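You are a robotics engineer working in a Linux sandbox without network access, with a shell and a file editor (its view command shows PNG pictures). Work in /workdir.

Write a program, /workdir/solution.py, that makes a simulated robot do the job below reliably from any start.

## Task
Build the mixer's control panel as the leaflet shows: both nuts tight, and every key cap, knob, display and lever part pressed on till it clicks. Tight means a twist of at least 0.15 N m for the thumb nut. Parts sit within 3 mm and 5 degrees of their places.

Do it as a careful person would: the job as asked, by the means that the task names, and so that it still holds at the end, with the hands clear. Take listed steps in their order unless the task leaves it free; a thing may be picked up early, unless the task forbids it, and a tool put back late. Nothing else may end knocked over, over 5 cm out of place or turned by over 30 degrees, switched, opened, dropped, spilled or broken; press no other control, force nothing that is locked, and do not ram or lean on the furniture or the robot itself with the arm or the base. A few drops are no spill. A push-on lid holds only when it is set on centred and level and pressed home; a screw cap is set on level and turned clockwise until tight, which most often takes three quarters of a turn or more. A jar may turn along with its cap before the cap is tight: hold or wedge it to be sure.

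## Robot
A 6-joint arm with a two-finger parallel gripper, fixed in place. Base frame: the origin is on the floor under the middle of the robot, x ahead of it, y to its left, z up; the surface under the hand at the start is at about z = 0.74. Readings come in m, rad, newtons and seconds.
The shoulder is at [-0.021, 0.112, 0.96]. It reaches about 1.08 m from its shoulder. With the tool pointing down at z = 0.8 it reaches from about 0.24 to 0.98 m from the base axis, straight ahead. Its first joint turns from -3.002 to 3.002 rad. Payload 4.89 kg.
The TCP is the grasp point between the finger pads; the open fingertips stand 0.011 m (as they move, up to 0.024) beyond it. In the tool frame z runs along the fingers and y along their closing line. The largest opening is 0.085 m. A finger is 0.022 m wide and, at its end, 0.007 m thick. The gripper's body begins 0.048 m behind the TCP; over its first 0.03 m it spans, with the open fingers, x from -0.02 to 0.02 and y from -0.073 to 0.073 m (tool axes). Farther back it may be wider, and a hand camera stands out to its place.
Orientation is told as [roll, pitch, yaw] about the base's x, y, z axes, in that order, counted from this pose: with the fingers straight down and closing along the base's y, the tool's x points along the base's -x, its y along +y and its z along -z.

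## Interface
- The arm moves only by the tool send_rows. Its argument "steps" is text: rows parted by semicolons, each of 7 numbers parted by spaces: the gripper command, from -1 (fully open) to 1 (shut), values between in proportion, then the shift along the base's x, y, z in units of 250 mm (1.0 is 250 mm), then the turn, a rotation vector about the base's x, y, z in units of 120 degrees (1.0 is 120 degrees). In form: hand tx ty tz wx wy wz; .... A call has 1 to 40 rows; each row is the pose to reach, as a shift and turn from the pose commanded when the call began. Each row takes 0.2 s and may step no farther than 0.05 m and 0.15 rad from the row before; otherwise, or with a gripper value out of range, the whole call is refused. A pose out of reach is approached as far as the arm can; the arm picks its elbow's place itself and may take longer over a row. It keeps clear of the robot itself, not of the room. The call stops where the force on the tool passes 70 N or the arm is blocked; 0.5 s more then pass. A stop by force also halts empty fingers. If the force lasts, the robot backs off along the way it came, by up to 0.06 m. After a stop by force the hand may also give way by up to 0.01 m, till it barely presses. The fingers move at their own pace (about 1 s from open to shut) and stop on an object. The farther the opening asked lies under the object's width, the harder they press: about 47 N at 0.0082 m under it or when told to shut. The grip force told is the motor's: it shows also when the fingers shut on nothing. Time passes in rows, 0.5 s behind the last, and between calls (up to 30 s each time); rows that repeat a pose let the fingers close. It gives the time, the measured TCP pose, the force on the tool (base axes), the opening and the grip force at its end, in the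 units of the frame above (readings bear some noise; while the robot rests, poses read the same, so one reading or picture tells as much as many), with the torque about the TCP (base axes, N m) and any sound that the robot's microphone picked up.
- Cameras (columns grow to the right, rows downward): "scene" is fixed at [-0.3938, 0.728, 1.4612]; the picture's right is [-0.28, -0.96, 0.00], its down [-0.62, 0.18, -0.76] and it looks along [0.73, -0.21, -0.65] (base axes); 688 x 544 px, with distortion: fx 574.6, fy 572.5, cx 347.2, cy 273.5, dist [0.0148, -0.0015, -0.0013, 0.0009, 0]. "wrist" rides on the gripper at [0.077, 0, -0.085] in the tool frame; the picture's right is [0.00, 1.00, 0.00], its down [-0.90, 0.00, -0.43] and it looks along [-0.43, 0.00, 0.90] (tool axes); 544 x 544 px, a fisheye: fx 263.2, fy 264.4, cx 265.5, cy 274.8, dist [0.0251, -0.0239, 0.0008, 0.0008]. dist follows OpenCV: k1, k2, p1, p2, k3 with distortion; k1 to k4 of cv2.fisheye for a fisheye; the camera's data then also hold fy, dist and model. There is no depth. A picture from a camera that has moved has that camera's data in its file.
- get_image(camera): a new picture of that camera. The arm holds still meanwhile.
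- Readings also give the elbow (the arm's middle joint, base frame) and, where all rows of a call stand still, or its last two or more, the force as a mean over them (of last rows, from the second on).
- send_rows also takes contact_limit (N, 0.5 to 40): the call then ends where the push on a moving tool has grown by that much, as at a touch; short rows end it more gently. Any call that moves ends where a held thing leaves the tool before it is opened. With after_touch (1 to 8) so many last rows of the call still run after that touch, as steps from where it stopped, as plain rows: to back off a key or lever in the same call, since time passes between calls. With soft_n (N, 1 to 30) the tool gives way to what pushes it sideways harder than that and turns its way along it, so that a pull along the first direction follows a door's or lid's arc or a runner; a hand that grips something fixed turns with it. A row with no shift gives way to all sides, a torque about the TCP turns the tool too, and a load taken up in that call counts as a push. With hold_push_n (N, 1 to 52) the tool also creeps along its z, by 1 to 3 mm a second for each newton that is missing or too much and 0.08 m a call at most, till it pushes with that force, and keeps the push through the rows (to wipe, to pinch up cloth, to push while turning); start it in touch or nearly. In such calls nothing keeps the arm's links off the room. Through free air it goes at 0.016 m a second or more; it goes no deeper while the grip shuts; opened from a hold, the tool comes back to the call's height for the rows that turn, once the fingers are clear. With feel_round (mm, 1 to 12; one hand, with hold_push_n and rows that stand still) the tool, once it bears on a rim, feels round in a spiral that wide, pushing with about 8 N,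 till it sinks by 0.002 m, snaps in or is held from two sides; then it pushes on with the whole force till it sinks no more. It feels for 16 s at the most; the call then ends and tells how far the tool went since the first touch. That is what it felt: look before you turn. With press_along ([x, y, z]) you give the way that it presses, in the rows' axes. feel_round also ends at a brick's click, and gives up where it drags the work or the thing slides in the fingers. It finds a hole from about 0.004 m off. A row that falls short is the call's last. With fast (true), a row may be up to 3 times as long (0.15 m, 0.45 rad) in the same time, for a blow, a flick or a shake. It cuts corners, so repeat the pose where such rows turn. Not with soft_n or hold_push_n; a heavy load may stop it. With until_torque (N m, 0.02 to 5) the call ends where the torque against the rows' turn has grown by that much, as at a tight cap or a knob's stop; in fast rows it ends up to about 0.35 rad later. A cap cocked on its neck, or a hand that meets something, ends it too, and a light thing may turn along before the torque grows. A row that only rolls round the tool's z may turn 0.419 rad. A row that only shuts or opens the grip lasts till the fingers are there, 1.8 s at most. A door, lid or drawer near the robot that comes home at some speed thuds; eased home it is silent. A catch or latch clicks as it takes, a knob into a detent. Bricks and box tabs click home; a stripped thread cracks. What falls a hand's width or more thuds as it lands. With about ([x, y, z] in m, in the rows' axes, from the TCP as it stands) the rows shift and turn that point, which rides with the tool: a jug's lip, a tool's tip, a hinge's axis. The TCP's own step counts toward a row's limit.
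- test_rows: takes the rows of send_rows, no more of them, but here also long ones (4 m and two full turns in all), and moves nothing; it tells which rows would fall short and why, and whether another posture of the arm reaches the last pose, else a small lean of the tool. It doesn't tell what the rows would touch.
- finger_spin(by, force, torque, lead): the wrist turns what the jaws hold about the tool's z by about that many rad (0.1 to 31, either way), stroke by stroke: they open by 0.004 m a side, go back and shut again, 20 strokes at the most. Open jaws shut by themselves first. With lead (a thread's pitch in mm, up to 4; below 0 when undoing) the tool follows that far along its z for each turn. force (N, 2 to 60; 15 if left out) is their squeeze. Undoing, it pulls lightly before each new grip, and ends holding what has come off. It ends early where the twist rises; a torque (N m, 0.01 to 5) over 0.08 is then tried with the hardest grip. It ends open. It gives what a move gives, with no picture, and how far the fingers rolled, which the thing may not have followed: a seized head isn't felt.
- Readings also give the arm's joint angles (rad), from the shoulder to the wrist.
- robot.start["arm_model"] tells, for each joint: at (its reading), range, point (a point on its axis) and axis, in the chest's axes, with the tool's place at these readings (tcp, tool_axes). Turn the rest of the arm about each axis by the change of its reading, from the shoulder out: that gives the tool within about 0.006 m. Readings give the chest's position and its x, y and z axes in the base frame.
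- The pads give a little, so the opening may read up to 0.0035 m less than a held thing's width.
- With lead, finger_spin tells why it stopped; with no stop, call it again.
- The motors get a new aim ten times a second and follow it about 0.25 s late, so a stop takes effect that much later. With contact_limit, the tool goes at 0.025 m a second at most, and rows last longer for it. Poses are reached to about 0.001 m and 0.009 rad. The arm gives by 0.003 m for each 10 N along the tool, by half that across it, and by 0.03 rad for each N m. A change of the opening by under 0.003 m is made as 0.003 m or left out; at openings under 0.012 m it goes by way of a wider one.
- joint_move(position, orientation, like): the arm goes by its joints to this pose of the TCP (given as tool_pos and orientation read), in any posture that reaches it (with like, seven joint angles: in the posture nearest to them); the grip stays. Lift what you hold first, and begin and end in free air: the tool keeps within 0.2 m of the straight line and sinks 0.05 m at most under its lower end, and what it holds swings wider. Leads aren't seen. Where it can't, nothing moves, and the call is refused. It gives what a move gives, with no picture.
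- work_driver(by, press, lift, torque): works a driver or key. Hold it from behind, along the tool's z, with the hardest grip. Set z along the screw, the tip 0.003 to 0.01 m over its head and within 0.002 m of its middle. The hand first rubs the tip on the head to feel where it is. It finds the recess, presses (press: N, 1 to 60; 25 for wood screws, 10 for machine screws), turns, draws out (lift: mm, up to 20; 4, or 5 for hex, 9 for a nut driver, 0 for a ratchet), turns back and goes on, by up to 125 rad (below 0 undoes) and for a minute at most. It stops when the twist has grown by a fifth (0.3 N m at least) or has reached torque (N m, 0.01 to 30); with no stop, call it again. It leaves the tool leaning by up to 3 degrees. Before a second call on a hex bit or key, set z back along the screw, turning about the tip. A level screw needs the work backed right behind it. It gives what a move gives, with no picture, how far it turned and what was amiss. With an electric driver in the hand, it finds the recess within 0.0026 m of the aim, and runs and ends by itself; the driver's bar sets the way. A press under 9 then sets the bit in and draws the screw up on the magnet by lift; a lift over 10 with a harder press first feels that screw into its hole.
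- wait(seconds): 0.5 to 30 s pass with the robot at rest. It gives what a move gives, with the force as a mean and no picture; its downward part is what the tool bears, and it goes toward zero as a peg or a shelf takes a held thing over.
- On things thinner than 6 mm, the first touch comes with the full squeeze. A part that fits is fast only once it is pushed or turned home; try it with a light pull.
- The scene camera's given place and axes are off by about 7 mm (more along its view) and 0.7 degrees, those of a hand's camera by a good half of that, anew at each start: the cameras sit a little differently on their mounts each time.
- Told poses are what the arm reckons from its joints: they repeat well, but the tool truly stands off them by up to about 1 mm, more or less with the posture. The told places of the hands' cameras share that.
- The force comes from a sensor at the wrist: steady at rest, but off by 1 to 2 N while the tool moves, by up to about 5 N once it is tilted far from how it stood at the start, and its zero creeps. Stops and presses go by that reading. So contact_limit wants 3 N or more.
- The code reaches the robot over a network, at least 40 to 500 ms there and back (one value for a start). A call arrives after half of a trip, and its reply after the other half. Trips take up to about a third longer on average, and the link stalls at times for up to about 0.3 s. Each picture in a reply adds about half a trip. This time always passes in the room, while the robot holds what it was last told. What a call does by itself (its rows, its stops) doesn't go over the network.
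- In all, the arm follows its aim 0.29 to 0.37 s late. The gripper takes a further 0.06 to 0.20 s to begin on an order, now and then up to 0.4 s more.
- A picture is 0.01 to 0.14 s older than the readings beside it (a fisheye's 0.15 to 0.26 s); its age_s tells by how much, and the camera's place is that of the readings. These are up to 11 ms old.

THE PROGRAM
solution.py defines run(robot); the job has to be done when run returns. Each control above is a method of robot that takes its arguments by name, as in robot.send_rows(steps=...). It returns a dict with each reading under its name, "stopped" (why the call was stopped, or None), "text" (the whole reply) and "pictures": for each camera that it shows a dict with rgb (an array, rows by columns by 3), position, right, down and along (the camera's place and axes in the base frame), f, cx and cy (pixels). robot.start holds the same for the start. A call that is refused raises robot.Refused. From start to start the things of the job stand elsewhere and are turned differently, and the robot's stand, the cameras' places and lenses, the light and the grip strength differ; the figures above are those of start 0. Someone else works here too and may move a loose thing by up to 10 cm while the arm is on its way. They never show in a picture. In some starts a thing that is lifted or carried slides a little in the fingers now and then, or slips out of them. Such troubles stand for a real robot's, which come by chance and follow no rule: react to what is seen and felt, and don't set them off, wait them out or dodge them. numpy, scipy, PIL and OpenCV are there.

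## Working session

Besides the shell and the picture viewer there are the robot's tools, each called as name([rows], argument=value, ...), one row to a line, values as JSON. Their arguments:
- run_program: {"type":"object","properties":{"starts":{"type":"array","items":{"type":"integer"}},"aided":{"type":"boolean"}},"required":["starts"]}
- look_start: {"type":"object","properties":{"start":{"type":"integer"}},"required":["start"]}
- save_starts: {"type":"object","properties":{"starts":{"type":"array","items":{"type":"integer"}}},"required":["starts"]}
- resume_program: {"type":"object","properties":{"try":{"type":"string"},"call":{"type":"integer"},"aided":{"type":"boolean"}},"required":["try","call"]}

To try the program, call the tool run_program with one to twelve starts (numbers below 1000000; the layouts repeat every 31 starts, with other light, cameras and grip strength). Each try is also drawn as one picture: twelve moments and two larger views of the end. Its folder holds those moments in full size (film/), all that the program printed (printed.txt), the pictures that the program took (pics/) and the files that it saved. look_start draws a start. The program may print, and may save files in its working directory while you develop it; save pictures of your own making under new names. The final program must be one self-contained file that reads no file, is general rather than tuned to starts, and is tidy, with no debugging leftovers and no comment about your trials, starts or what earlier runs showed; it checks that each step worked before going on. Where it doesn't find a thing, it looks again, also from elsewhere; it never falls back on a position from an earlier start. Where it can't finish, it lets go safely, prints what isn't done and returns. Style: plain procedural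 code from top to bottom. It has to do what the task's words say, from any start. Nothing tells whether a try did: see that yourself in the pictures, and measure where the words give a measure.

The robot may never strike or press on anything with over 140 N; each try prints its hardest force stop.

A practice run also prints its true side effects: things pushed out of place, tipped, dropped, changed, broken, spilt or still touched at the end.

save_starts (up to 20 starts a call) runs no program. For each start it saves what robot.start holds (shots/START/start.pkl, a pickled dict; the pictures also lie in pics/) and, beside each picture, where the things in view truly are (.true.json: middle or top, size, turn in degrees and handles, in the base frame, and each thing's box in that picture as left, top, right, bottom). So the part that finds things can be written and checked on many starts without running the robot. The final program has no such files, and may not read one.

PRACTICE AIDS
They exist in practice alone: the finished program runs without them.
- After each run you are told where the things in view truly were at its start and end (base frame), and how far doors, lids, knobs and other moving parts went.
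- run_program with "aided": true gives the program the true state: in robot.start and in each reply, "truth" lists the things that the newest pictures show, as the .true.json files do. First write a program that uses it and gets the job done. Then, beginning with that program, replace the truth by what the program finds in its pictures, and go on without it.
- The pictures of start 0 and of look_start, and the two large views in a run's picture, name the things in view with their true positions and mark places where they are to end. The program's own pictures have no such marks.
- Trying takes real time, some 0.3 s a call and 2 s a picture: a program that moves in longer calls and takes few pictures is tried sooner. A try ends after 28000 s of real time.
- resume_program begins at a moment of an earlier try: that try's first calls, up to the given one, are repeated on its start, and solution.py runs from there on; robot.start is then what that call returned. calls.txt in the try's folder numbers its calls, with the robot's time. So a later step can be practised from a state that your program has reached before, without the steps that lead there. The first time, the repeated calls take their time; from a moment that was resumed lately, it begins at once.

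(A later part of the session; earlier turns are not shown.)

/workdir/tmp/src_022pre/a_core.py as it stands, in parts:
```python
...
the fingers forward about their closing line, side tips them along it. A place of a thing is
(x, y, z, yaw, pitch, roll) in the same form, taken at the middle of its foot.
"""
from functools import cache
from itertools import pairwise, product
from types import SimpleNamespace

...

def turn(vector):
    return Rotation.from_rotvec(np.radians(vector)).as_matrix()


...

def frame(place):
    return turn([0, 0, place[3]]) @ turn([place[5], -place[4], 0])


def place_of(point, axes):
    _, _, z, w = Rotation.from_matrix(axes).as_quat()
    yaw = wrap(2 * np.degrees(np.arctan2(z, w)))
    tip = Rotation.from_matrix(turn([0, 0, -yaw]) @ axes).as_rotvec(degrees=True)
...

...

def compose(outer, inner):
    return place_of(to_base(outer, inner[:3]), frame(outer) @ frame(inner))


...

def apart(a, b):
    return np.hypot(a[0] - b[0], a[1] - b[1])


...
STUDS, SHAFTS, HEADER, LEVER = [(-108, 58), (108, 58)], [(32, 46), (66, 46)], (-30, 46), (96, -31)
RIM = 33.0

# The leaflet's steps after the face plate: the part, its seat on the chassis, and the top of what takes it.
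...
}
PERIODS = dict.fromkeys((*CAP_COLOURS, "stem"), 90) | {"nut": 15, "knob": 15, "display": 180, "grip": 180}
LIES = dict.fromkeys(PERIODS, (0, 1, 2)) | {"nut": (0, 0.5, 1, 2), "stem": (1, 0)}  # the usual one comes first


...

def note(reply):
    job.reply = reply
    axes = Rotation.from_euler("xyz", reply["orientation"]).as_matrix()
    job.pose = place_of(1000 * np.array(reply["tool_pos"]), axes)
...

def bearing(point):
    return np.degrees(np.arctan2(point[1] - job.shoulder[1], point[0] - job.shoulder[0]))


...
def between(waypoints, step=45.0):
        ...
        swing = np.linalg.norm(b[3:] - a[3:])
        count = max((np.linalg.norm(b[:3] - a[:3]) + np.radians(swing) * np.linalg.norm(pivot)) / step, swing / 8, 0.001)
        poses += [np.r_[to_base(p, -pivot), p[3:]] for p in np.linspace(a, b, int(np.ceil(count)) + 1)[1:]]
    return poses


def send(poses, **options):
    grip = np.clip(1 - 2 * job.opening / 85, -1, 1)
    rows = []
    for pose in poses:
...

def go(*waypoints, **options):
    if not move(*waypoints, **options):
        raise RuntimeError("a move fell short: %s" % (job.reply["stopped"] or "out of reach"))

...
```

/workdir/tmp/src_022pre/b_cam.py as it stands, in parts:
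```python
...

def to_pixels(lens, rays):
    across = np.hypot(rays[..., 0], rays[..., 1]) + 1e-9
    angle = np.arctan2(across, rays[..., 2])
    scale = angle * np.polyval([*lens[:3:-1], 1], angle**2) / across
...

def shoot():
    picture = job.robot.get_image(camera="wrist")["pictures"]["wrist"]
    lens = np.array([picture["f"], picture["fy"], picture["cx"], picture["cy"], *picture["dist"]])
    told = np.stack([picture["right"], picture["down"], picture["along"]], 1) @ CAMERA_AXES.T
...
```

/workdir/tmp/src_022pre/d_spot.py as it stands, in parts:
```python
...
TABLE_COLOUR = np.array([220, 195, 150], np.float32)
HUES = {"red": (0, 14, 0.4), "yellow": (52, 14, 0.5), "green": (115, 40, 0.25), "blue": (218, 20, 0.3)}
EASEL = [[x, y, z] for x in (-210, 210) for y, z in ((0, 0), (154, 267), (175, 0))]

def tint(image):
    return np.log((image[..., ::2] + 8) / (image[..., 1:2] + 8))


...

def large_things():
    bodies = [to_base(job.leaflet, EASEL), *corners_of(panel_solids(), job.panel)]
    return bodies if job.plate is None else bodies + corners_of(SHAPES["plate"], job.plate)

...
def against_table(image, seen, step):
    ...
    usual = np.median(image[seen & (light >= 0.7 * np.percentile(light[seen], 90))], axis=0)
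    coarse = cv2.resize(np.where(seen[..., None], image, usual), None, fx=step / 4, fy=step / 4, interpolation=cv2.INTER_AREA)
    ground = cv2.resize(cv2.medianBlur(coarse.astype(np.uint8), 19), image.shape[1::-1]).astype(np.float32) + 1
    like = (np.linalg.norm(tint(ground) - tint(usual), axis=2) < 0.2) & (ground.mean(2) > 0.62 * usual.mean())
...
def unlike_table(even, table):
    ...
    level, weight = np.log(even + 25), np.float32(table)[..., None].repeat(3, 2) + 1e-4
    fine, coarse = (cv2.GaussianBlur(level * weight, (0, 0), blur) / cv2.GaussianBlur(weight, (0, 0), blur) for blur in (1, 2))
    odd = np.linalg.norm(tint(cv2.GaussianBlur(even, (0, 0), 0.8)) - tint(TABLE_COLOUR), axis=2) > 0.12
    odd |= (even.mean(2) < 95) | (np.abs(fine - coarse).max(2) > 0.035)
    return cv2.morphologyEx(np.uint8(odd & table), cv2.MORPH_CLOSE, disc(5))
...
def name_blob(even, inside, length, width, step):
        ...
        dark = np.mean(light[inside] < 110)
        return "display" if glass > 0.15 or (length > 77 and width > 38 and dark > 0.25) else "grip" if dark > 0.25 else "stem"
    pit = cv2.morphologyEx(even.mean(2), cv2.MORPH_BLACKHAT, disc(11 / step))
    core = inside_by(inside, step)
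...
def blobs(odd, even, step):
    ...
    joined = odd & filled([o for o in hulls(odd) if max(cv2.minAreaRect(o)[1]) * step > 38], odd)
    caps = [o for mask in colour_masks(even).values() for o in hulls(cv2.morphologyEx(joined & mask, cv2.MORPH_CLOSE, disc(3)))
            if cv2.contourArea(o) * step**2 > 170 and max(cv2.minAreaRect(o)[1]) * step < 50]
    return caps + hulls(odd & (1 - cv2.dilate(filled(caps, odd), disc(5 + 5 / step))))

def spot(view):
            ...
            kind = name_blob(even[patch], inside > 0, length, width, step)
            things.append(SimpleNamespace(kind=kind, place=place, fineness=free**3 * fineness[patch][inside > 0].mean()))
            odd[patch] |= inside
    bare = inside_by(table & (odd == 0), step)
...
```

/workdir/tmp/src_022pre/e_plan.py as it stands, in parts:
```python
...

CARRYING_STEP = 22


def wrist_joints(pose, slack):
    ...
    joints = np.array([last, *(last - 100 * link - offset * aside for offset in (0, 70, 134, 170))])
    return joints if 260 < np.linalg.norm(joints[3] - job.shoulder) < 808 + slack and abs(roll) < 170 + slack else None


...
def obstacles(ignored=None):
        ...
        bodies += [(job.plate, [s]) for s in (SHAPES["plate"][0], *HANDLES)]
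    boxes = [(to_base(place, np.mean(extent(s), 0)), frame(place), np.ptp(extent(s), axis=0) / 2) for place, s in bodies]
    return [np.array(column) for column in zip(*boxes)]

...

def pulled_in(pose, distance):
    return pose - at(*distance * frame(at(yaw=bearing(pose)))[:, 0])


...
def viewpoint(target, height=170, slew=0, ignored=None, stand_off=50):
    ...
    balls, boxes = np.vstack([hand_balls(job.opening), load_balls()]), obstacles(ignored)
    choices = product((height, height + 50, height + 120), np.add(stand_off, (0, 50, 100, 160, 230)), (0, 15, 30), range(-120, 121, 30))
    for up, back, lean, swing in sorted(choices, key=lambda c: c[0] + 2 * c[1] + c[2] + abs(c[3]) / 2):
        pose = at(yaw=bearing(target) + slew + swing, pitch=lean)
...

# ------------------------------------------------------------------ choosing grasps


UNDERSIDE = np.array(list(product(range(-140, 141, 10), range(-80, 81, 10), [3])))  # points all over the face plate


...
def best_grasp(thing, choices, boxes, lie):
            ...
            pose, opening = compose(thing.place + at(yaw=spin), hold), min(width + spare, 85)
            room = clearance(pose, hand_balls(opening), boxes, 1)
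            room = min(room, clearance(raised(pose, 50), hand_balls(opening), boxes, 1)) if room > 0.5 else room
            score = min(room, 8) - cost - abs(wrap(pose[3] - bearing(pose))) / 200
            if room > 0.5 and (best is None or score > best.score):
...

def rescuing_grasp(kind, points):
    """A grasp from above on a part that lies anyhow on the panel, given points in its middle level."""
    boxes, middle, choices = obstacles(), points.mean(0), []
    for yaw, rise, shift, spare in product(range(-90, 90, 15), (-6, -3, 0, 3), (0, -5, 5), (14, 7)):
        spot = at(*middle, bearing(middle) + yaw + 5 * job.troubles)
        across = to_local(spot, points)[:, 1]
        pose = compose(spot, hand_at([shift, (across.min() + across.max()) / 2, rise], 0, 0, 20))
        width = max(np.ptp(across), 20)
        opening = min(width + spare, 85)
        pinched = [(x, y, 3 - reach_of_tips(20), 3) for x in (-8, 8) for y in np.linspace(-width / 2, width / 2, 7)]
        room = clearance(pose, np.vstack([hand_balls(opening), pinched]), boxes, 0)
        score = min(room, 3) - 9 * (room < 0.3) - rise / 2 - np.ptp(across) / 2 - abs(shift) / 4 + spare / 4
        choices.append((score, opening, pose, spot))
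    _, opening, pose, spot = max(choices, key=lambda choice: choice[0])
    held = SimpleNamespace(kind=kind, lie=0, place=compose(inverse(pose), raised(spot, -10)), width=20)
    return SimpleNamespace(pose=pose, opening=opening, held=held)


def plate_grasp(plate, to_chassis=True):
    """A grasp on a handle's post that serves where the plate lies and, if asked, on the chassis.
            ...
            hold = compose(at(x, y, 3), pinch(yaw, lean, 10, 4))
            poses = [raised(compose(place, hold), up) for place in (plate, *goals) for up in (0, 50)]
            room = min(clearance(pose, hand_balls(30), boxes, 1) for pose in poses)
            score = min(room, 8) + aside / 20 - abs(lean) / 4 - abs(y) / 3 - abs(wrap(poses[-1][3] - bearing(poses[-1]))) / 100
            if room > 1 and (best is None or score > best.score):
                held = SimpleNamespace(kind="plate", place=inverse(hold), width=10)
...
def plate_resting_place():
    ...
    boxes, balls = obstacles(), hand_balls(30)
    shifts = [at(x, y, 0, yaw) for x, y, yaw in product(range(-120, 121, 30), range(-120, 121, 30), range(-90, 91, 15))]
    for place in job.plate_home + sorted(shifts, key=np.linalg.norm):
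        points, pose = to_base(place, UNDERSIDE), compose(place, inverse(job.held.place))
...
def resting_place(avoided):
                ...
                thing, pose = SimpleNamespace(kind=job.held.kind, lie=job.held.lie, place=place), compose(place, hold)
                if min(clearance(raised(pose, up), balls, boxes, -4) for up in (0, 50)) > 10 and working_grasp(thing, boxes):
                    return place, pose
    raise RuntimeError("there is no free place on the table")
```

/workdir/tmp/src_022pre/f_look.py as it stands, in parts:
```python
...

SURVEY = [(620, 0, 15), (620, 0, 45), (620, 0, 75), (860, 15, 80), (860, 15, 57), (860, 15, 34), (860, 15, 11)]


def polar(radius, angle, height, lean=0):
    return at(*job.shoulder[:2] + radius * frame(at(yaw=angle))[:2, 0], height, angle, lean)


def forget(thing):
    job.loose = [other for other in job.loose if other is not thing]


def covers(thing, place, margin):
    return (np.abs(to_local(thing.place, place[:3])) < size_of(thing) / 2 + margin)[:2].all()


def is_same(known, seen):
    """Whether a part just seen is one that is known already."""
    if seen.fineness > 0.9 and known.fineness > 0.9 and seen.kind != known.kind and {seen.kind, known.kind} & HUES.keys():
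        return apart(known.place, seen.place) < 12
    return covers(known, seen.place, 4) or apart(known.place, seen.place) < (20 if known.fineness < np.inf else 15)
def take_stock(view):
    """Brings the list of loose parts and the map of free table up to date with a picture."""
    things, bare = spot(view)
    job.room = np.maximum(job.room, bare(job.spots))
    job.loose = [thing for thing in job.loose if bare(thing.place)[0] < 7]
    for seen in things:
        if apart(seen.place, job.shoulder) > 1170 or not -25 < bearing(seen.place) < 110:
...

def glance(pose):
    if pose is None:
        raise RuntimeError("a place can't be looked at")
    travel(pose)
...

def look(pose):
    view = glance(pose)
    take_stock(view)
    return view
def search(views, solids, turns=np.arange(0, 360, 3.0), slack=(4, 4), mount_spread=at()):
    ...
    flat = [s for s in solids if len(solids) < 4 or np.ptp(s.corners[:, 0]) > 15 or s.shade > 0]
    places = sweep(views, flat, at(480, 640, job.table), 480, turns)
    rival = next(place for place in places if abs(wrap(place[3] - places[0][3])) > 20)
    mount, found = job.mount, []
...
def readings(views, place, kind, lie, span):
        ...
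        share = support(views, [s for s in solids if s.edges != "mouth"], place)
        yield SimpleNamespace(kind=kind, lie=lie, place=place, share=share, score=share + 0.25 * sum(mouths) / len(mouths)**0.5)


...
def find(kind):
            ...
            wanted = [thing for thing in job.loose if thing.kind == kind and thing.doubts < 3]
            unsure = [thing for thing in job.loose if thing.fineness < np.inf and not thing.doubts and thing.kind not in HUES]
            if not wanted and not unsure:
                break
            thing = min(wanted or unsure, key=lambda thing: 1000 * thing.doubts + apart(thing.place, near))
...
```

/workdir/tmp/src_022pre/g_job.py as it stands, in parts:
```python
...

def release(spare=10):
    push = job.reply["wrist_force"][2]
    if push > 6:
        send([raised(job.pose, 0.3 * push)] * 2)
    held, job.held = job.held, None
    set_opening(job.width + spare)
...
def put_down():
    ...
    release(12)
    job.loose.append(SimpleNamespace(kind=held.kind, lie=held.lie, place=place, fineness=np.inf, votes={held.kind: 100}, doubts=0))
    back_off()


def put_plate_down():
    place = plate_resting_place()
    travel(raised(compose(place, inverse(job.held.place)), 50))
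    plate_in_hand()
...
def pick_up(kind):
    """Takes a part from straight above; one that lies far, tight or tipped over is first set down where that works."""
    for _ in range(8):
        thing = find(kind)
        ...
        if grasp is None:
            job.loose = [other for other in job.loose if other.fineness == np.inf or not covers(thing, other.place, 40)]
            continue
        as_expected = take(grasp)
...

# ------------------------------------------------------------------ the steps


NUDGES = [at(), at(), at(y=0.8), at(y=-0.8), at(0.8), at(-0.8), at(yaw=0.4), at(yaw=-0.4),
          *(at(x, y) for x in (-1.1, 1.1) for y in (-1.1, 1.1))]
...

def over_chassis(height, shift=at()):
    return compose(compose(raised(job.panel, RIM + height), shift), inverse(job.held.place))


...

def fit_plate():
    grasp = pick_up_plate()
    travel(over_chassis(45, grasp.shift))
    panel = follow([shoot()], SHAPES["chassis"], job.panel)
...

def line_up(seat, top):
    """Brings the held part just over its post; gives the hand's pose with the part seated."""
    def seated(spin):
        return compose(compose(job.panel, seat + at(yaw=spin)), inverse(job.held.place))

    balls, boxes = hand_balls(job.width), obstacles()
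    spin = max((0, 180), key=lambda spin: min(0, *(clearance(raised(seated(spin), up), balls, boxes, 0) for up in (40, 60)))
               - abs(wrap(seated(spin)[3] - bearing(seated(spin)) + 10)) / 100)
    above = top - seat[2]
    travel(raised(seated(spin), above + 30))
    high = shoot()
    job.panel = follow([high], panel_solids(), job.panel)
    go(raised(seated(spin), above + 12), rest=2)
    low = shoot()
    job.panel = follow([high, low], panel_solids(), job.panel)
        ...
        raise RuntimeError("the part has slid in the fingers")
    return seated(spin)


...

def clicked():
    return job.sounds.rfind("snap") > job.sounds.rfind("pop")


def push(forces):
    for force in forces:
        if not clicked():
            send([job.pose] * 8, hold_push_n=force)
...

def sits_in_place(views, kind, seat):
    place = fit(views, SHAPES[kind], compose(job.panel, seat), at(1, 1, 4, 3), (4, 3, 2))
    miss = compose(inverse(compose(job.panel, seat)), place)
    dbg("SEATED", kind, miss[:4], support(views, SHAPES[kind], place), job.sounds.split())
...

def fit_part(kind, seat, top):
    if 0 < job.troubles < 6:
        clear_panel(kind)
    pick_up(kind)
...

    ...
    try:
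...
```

```bash
cd /workdir; cat > tmp/tidy1.py <<'E'
exec(open('/workdir/dev/ed.py').read())
sub('src/a_core.py',
('''(x, y, z, yaw, pitch, roll) in the same form, taken at the middle of its foot.
"""''','''(x, y, z, yaw, pitch, roll) in the same form, taken at the middle of its foot.

Things are found by matching their known shapes to the wrist camera's pictures. A RuntimeError means
that a step has to be begun anew, a LookupError that the job can't be finished.
"""'''),
('''def turn(vector):
''','''def turn(vector):
    """The matrix of a rotation vector."""
'''),
('''def frame(place):
''','''def frame(place):
    """The axes of a place, as columns."""
'''),
('''def place_of(point, axes):
''','''def place_of(point, axes):
    """The place that has this origin and these axes."""
'''),
('''def compose(outer, inner):
''','''def compose(outer, inner):
    """Where a place lies that is given in the axes of another."""
'''),
('''def apart(a, b):
''','''def apart(a, b):
    """The distance between two places as seen from above."""
'''),
('''RIM = 33.0
''','''RIM = 33.0  # the height at which the chassis carries the face plate
'''),
('''PERIODS = dict.fromkeys((*CAP_COLOURS, "stem"), 90) | {"nut": 15, "knob": 15, "display": 180, "grip": 180}
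LIES = dict.fromkeys(PERIODS, (0, 1, 2)) | {"nut": (0, 0.5, 1, 2), "stem": (1, 0)}  # the usual one comes first
''','''
# The turn after which an upright part looks the same, and the ways in which it can lie, the usual one first.
PERIODS = dict.fromkeys((*CAP_COLOURS, "stem"), 90) | {"nut": 15, "knob": 15, "display": 180, "grip": 180}
LIES = dict.fromkeys(PERIODS, (0, 1, 2)) | {"nut": (0, 0.5, 1, 2), "stem": (1, 0)}
'''),
('''def note(reply):
''','''def note(reply):
    """Keeps the readings of a reply."""
'''),
('''def bearing(point):
''','''def bearing(point):
    """The direction of a point from the shoulder."""
'''),
('''        count = max((np.linalg.norm(b[:3] - a[:3]) + np.radians(swing) * np.linalg.norm(pivot)) / step, swing / 8, 0.001)
        poses += [np.r_[to_base(p, -pivot), p[3:]] for p in np.linspace(a, b, int(np.ceil(count)) + 1)[1:]]
''','''        length = np.linalg.norm(b[:3] - a[:3]) + np.radians(swing) * np.linalg.norm(pivot)
        count = int(np.ceil(max(length / step, swing / 8, 0.001)))
        poses += [np.r_[to_base(p, -pivot), p[3:]] for p in np.linspace(a, b, count + 1)[1:]]
'''),
('''def send(poses, **options):
''','''def send(poses, **options):
    """Sends poses as the rows of one call."""
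'''),
('''def go(*waypoints, **options):
''','''def go(*waypoints, **options):
    """A move that has to arrive."""
'''),
)
sub('src/b_cam.py',
('''def to_pixels(lens, rays):
''','''def to_pixels(lens, rays):
    """Where the fisheye shows rays that are given in its axes."""
'''),
('''def shoot():
''','''def shoot():
    """A view: a new picture with its lens, the hand's pose and the pixels that show the room."""
'''),
)
sub('src/d_spot.py',
('''HUES = {"red"''','''# The middle and half width of each colour's hues, and its least saturation.
HUES = {"red"'''),
('''def tint(image):
''','''def tint(image):
    """Red and blue against green, which a shadow hardly changes."""
'''),
('''def large_things():
''','''def large_things():
    """The corners of the solids that hide the table."""
'''),
('''    coarse = cv2.resize(np.where(seen[..., None], image, usual), None, fx=step / 4, fy=step / 4, interpolation=cv2.INTER_AREA)
''','''    whole = np.where(seen[..., None], image, usual)
    coarse = cv2.resize(whole, None, fx=step / 4, fy=step / 4, interpolation=cv2.INTER_AREA)
'''),
('''    fine, coarse = (cv2.GaussianBlur(level * weight, (0, 0), blur) / cv2.GaussianBlur(weight, (0, 0), blur) for blur in (1, 2))
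''','''    fine, coarse = (cv2.GaussianBlur(level * weight, (0, 0), blur) / cv2.GaussianBlur(weight, (0, 0), blur)
                    for blur in (1, 2))
'''),
('''        return "display" if glass > 0.15 or (length > 77 and width > 38 and dark > 0.25) else "grip" if dark > 0.25 else "stem"
''','''        if glass > 0.15 or (length > 77 and width > 38 and dark > 0.25):
            return "display"
        return "grip" if dark > 0.25 else "stem"
'''),
('''    caps = [o for mask in colour_masks(even).values() for o in hulls(cv2.morphologyEx(joined & mask, cv2.MORPH_CLOSE, disc(3)))
            if cv2.contourArea(o) * step**2 > 170 and max(cv2.minAreaRect(o)[1]) * step < 50]
''','''    coloured = [cv2.morphologyEx(joined & mask, cv2.MORPH_CLOSE, disc(3)) for mask in colour_masks(even).values()]
    caps = [o for mask in coloured for o in hulls(mask)
            if cv2.contourArea(o) * step**2 > 170 and max(cv2.minAreaRect(o)[1]) * step < 50]
'''),
('''            things.append(SimpleNamespace(kind=kind, place=place, fineness=free**3 * fineness[patch][inside > 0].mean()))
''','''            how_well = free**3 * fineness[patch][inside > 0].mean()
            things.append(SimpleNamespace(kind=kind, place=place, fineness=how_well))
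'''),
)
sub('src/e_plan.py',
('''CARRYING_STEP = 22
''','''CARRYING_STEP = 22  # the length of a row with something in the hand
'''),
('''    return joints if 260 < np.linalg.norm(joints[3] - job.shoulder) < 808 + slack and abs(roll) < 170 + slack else None
''','''    reach = np.linalg.norm(joints[3] - job.shoulder)
    return joints if 260 < reach < 808 + slack and abs(roll) < 170 + slack else None
'''),
('''    boxes = [(to_base(place, np.mean(extent(s), 0)), frame(place), np.ptp(extent(s), axis=0) / 2) for place, s in bodies]
''','''    boxes = [(to_base(place, np.mean(extent(solids), 0)), frame(place), np.ptp(extent(solids), axis=0) / 2)
             for place, solids in bodies]
'''),
('''def pulled_in(pose, distance):
''','''def pulled_in(pose, distance):
    """The same pose nearer to the shoulder."""
'''),
('''    choices = product((height, height + 50, height + 120), np.add(stand_off, (0, 50, 100, 160, 230)), (0, 15, 30), range(-120, 121, 30))
''','''    choices = product(np.add(height, (0, 50, 120)), np.add(stand_off, (0, 50, 100, 160, 230)),
                      (0, 15, 30), range(-120, 121, 30))
'''),
('''choosing grasps


UNDERSIDE = np.array(list(product(range(-140, 141, 10), range(-80, 81, 10), [3])))  # points all over the face plate
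''','''choosing grasps

PLATE_POINTS = np.array(list(product(range(-140, 141, 10), range(-80, 81, 10), [3])))
'''),
('''        pinched = [(x, y, 3 - reach_of_tips(20), 3) for x in (-8, 8) for y in np.linspace(-width / 2, width / 2, 7)]
''','''        pinched = list(product((-8, 8), np.linspace(-width / 2, width / 2, 7), [3 - reach_of_tips(20)], [3]))
'''),
('''            score = min(room, 8) + aside / 20 - abs(lean) / 4 - abs(y) / 3 - abs(wrap(poses[-1][3] - bearing(poses[-1]))) / 100
''','''            twist = abs(wrap(poses[-1][3] - bearing(poses[-1])))
            score = min(room, 8) + aside / 20 - abs(lean) / 4 - abs(y) / 3 - twist / 100
'''),
('''    shifts = [at(x, y, 0, yaw) for x, y, yaw in product(range(-120, 121, 30), range(-120, 121, 30), range(-90, 91, 15))]
''','''    shifts = [at(x, y, 0, yaw) for x, y in product(range(-120, 121, 30), repeat=2) for yaw in range(-90, 91, 15)]
'''),
('''        if inside_bench(points).min() > 0 and min(clearance(raised(pose, up), balls, boxes, -4) for up in (0, 50)) > 3 \\
                and gaps(points, boxes).min() > 10 and plate_grasp(place):
''','''        if inside_bench(points).min() > 0 and room_to_rise(pose, balls, boxes, -4) > 3 \\
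                and gaps(points, boxes).min() > 10 and plate_grasp(place):
'''),
('''                if min(clearance(raised(pose, up), balls, boxes, -4) for up in (0, 50)) > 10 and working_grasp(thing, boxes):
''','''                if room_to_rise(pose, balls, boxes, -4) > 10 and working_grasp(thing, boxes):
'''),
('''def pulled_in(pose, distance):''','''def room_to_rise(pose, balls, boxes, floor):
    """The least clearance at a pose and at the one from which the hand comes down to it."""
    room = clearance(pose, balls, boxes, floor)
    return min(room, clearance(raised(pose, 50), balls, boxes, floor)) if room > 0 else room


def pulled_in(pose, distance):'''),
('''            room = clearance(pose, hand_balls(opening), boxes, 1)
            room = min(room, clearance(raised(pose, 50), hand_balls(opening), boxes, 1)) if room > 0.5 else room
''','''            room = room_to_rise(pose, hand_balls(opening), boxes, 1)
'''),
('''            poses = [raised(compose(place, hold), up) for place in (plate, *goals) for up in (0, 50)]
            room = min(clearance(pose, hand_balls(30), boxes, 1) for pose in poses)
''','''            poses = [compose(place, hold) for place in (plate, *goals)]
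            room = min(room_to_rise(pose, hand_balls(30), boxes, 1) for pose in poses)
'''),
)
s=open('src/e_plan.py').read().replace('UNDERSIDE','PLATE_POINTS'); open('src/e_plan.py','w').write(s)
sub('src/f_look.py',
('''SURVEY = [''','''# The poses that overlook the table: distance from the shoulder, lean and bearing.
SURVEY = ['''),
('''def polar(radius, angle, height, lean=0):
''','''def polar(radius, angle, height, lean=0):
    """A pose at a distance and bearing from the shoulder."""
'''),
('''def covers(thing, place, margin):
''','''def covers(thing, place, margin):
    """Whether a place lies within a margin of a part's footprint."""
'''),
('''    if seen.fineness > 0.9 and known.fineness > 0.9 and seen.kind != known.kind and {seen.kind, known.kind} & HUES.keys():
''','''    kinds = {seen.kind, known.kind}
    if min(seen.fineness, known.fineness) > 0.9 and len(kinds) == 2 and kinds & HUES.keys():
'''),
('''    """Brings the list of loose parts and the map of free table up to date with a picture."""
''','''    """Brings the list of loose parts and the map of free table up to date with a picture.

    A part's fineness tells how well it has been seen; it is infinite once the part has been examined.
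    """
'''),
('''def glance(pose):
''','''def glance(pose):
    """Takes a picture from a pose."""
'''),
('''def look(pose):
''','''def look(pose):
    """Takes a picture from a pose and notes the loose parts in it."""
'''),
('''    places = sweep(views, flat, at(480, 640, job.table), 480, turns)
''','''    places = sweep(views, flat, at(*SURVEYED_MIDDLE, job.table), SURVEYED_HALF, turns)
'''),
('''(860, 15, 34), (860, 15, 11)]
''','''(860, 15, 34), (860, 15, 11)]
SURVEYED_MIDDLE, SURVEYED_HALF = (480, 640), 480  # the square that they cover
'''),
('''        yield SimpleNamespace(kind=kind, lie=lie, place=place, share=share, score=share + 0.25 * sum(mouths) / len(mouths)**0.5)
''','''        score = share + 0.25 * sum(mouths) / len(mouths)**0.5
        yield SimpleNamespace(kind=kind, lie=lie, place=place, share=share, score=score)
'''),
('''            unsure = [thing for thing in job.loose if thing.fineness < np.inf and not thing.doubts and thing.kind not in HUES]
''','''            unsure = [thing for thing in job.loose
                      if thing.fineness < np.inf and not thing.doubts and thing.kind not in HUES]
'''),
)
sub('src/g_job.py',
('''def release(spare=10):
''','''def release(spare=10):
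    """Takes the push off the held thing and lets go; gives the place where it was left."""
'''),
('''    job.loose.append(SimpleNamespace(kind=held.kind, lie=held.lie, place=place, fineness=np.inf, votes={held.kind: 100}, doubts=0))
''','''    job.loose.append(SimpleNamespace(kind=held.kind, lie=held.lie, place=place,
                                     fineness=np.inf, votes={held.kind: 100}, doubts=0))
'''),
('''def put_plate_down():
''','''def put_plate_down():
    """Sets the held face plate down on the table."""
'''),
('''    """Takes a part from straight above; one that lies far, tight or tipped over is first set down where that works."""
''','''    """Takes a part upright from above; one that lies far, tight or tipped over is first set down anew."""
'''),
('''            job.loose = [other for other in job.loose if other.fineness == np.inf or not covers(thing, other.place, 40)]
''','''            job.loose = [other for other in job.loose
                         if other.fineness == np.inf or not covers(thing, other.place, 40)]
'''),
('''the steps


NUDGES''','''the steps

# The shifts with which the face plate is tried, one after the other, till its holes take the studs.
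NUDGES'''),
('''def over_chassis(height, shift=at()):
''','''def over_chassis(height, shift=at()):
    """The hand's pose that holds the face plate at a height over the chassis's rim."""
'''),
('''def fit_plate():
''','''def fit_plate():
    """Lays the face plate over the studs and checks that it lies on the rim."""
'''),
('''    def seated(spin):
        return compose(compose(job.panel, seat + at(yaw=spin)), inverse(job.held.place))

    balls, boxes = hand_balls(job.width), obstacles()
    spin = max((0, 180), key=lambda spin: min(0, *(clearance(raised(seated(spin), up), balls, boxes, 0) for up in (40, 60)))
               - abs(wrap(seated(spin)[3] - bearing(seated(spin)) + 10)) / 100)
    above = top - seat[2]
    travel(raised(seated(spin), above + 30))
    high = shoot()
    job.panel = follow([high], panel_solids(), job.panel)
    go(raised(seated(spin), above + 12), rest=2)
''','''    above = top - seat[2]
    seat = max((seat, seat + at(yaw=180)), key=lambda seat: ease_of(seating_pose(seat)))
    high = glance(raised(seating_pose(seat), above + 30))
    job.panel = follow([high], panel_solids(), job.panel)
    go(raised(seating_pose(seat), above + 12), rest=2)
'''),
('''    return seated(spin)
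''','''    return seating_pose(seat)
'''),
('''def line_up(seat, top):''','''def seating_pose(seat):
    """The hand's pose that has the held part in a seat."""
    return compose(compose(job.panel, seat), inverse(job.held.place))


def ease_of(pose):
    """How well the arm can come down to a pose on the panel: with room, and with its wrist little turned."""
    room = min(clearance(raised(pose, up), hand_balls(job.width), obstacles(), 0) for up in (40, 60))
    return min(room, 0) - abs(wrap(pose[3] - bearing(pose) + 10)) / 100


def line_up(seat, top):'''),
('''def clicked():
''','''def clicked():
    """Whether the part has been heard to snap on, and not to come off since."""
'''),
('''def push(forces):
''','''def push(forces):
    """Pushes with one force after the other till the part clicks."""
'''),
('''def sits_in_place(views, kind, seat):
''','''def sits_in_place(views, kind, seat):
    """Whether the pictures show a part in its seat."""
'''),
('''def fit_part(kind, seat, top):
''','''def fit_part(kind, seat, top):
    """Fetches a part, makes it fast on its post and checks that it sits there."""
'''),
('''    job.spots = np.array([polar(radius, angle, 760)[:3] for radius in range(480, 861, 20) for angle in range(8, 88, 2)])
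    job.room = np.zeros(len(job.spots))
''','''    job.spots = np.array([polar(*where, job.table + 20)[:3] for where in product(range(480, 861, 20), range(8, 88, 2))])
    job.room = np.zeros(len(job.spots))  # how much bare table has been seen round each of these spots
'''),
('''def run(robot):
''','''def run(robot):
    """Learns the camera's mount, lays the face plate on, and then fits the parts one by one."""
'''),
)
sub('src/g_job.py',('''    job.spots = np.array([polar(*where, job.table + 20)[:3] for where in product(range(480, 861, 20), range(8, 88, 2))])
''','''    job.spots = np.array([polar(radius, angle, job.table + 20)[:3]
                          for radius in range(480, 861, 20) for angle in range(8, 88, 2)])
'''))
E
python3 tmp/tidy1.py; grep -n -v "^\s*dbg(" src/*.py | awk -F: '{l=$0; sub(/^[^:]*:[^:]*:/,"",l); if (length(l)>118) print $1":"$2": "length(l)}'
cat > dev/final.sh <<'E'
cd /workdir; cat src/*.py | grep -v "^\s*dbg(" > solution.py; python3 -c "import ast;ast.parse(open('solution.py').read())"; grep -c dbg solution.py; wc -l solution.py
E
cat > dev/names.py <<'E'
import ast,builtins,sys,collections
src=open('/workdir/solution.py').read(); t=ast.parse(src)
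defined=set(); 
for n in ast.walk(t):
    if isinstance(n,ast.FunctionDef): defined.add(n.name); defined|={a.arg for a in n.args.args+n.args.kwonlyargs}; defined|={a.arg for a in (n.args.vararg,n.args.kwarg) if a}
    if isinstance(n,ast.Lambda): defined|={a.arg for a in n.args.args}
    if isinstance(n,ast.Name) and isinstance(n.ctx,ast.Store): defined.add(n.id)
    if isinstance(n,(ast.Import,ast.ImportFrom)): defined|={(a.asname or a.name) for a in n.names}
    if isinstance(n,ast.ExceptHandler) and n.name: defined.add(n.name)
used=collections.Counter(n.id for n in ast.walk(t) if isinstance(n,ast.Name) and isinstance(n.ctx,ast.Load))
print('undefined',[u for u in used if u not in defined and not hasattr(builtins,u)])
print('unused',[d for d in defined if d not in used])
for f in t.body:
    if isinstance(f,ast.FunctionDef):
        st={n.id for n in ast.walk(f) if isinstance(n,ast.Name) and isinstance(n.ctx,ast.Store)}|{a.arg for a in f.args.args}
        ld={n.id for n in ast.walk(f) if isinstance(n,ast.Name) and isinstance(n.ctx,ast.Load)}
        if st-ld-{'_'}: print(f.name,'unused locals',st-ld-{'_'})
        top={g.name for g in t.body if isinstance(g,ast.FunctionDef)}
        if st&top: print(f.name,'shadows',st&top)
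E
bash dev/final.sh; python3 dev/names.py
```

```text
src/e_plan.py:161: 119
0
1562 solution.py
undefined []
unused ['_', 'run']
rescuing_grasp shadows {'spot'}
release shadows {'push'}
```

```bash
cd /workdir; python3 - <<'E'
exec(open('/workdir/dev/ed.py').read())
span('src/e_plan.py','def rescuing_grasp','def plate_grasp','''def rescuing_grasp(kind, points):
    """A grasp from above on a part that lies anyhow on the panel, given points in its middle level."""
    boxes, middle, choices = obstacles(), points.mean(0), []
    for yaw, rise, shift, spare in product(range(-90, 90, 15), (-6, -3, 0, 3), (0, -5, 5), (14, 7)):
        place = at(*middle, bearing(middle) + yaw + 5 * job.troubles)
        across = to_local(place, points)[:, 1]
        pose = compose(place, hand_at([shift, (across.min() + across.max()) / 2, rise], 0, 0, 20))
        width = max(np.ptp(across), 20)
        opening = min(width + spare, 85)
        pinched = list(product((-8, 8), np.linspace(-width / 2, width / 2, 7), [3 - reach_of_tips(20)], [3]))
        room = clearance(pose, np.vstack([hand_balls(opening), pinched]), boxes, 0)
        score = min(room, 3) - 9 * (room < 0.3) - rise / 2 - np.ptp(across) / 2 - abs(shift) / 4 + spare / 4
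        choices.append((score, opening, pose, place))
    _, opening, pose, place = max(choices, key=lambda choice: choice[0])
    held = SimpleNamespace(kind=kind, lie=0, place=compose(inverse(pose), raised(place, -10)), width=20)
    return SimpleNamespace(pose=pose, opening=opening, held=held)


''')
sub('src/g_job.py',('''    push = job.reply["wrist_force"][2]
    if push > 6:
        send([raised(job.pose, 0.3 * push)] * 2)
''','''    load = job.reply["wrist_force"][2]
    if load > 6:
        send([raised(job.pose, 0.3 * load)] * 2)
'''))
E
bash dev/final.sh; python3 dev/names.py; cat src/*.py dev/rec.py > solution.py; cp -r src tmp/src_022
```

```text
0
1562 solution.py
undefined []
unused ['run', '_']
```

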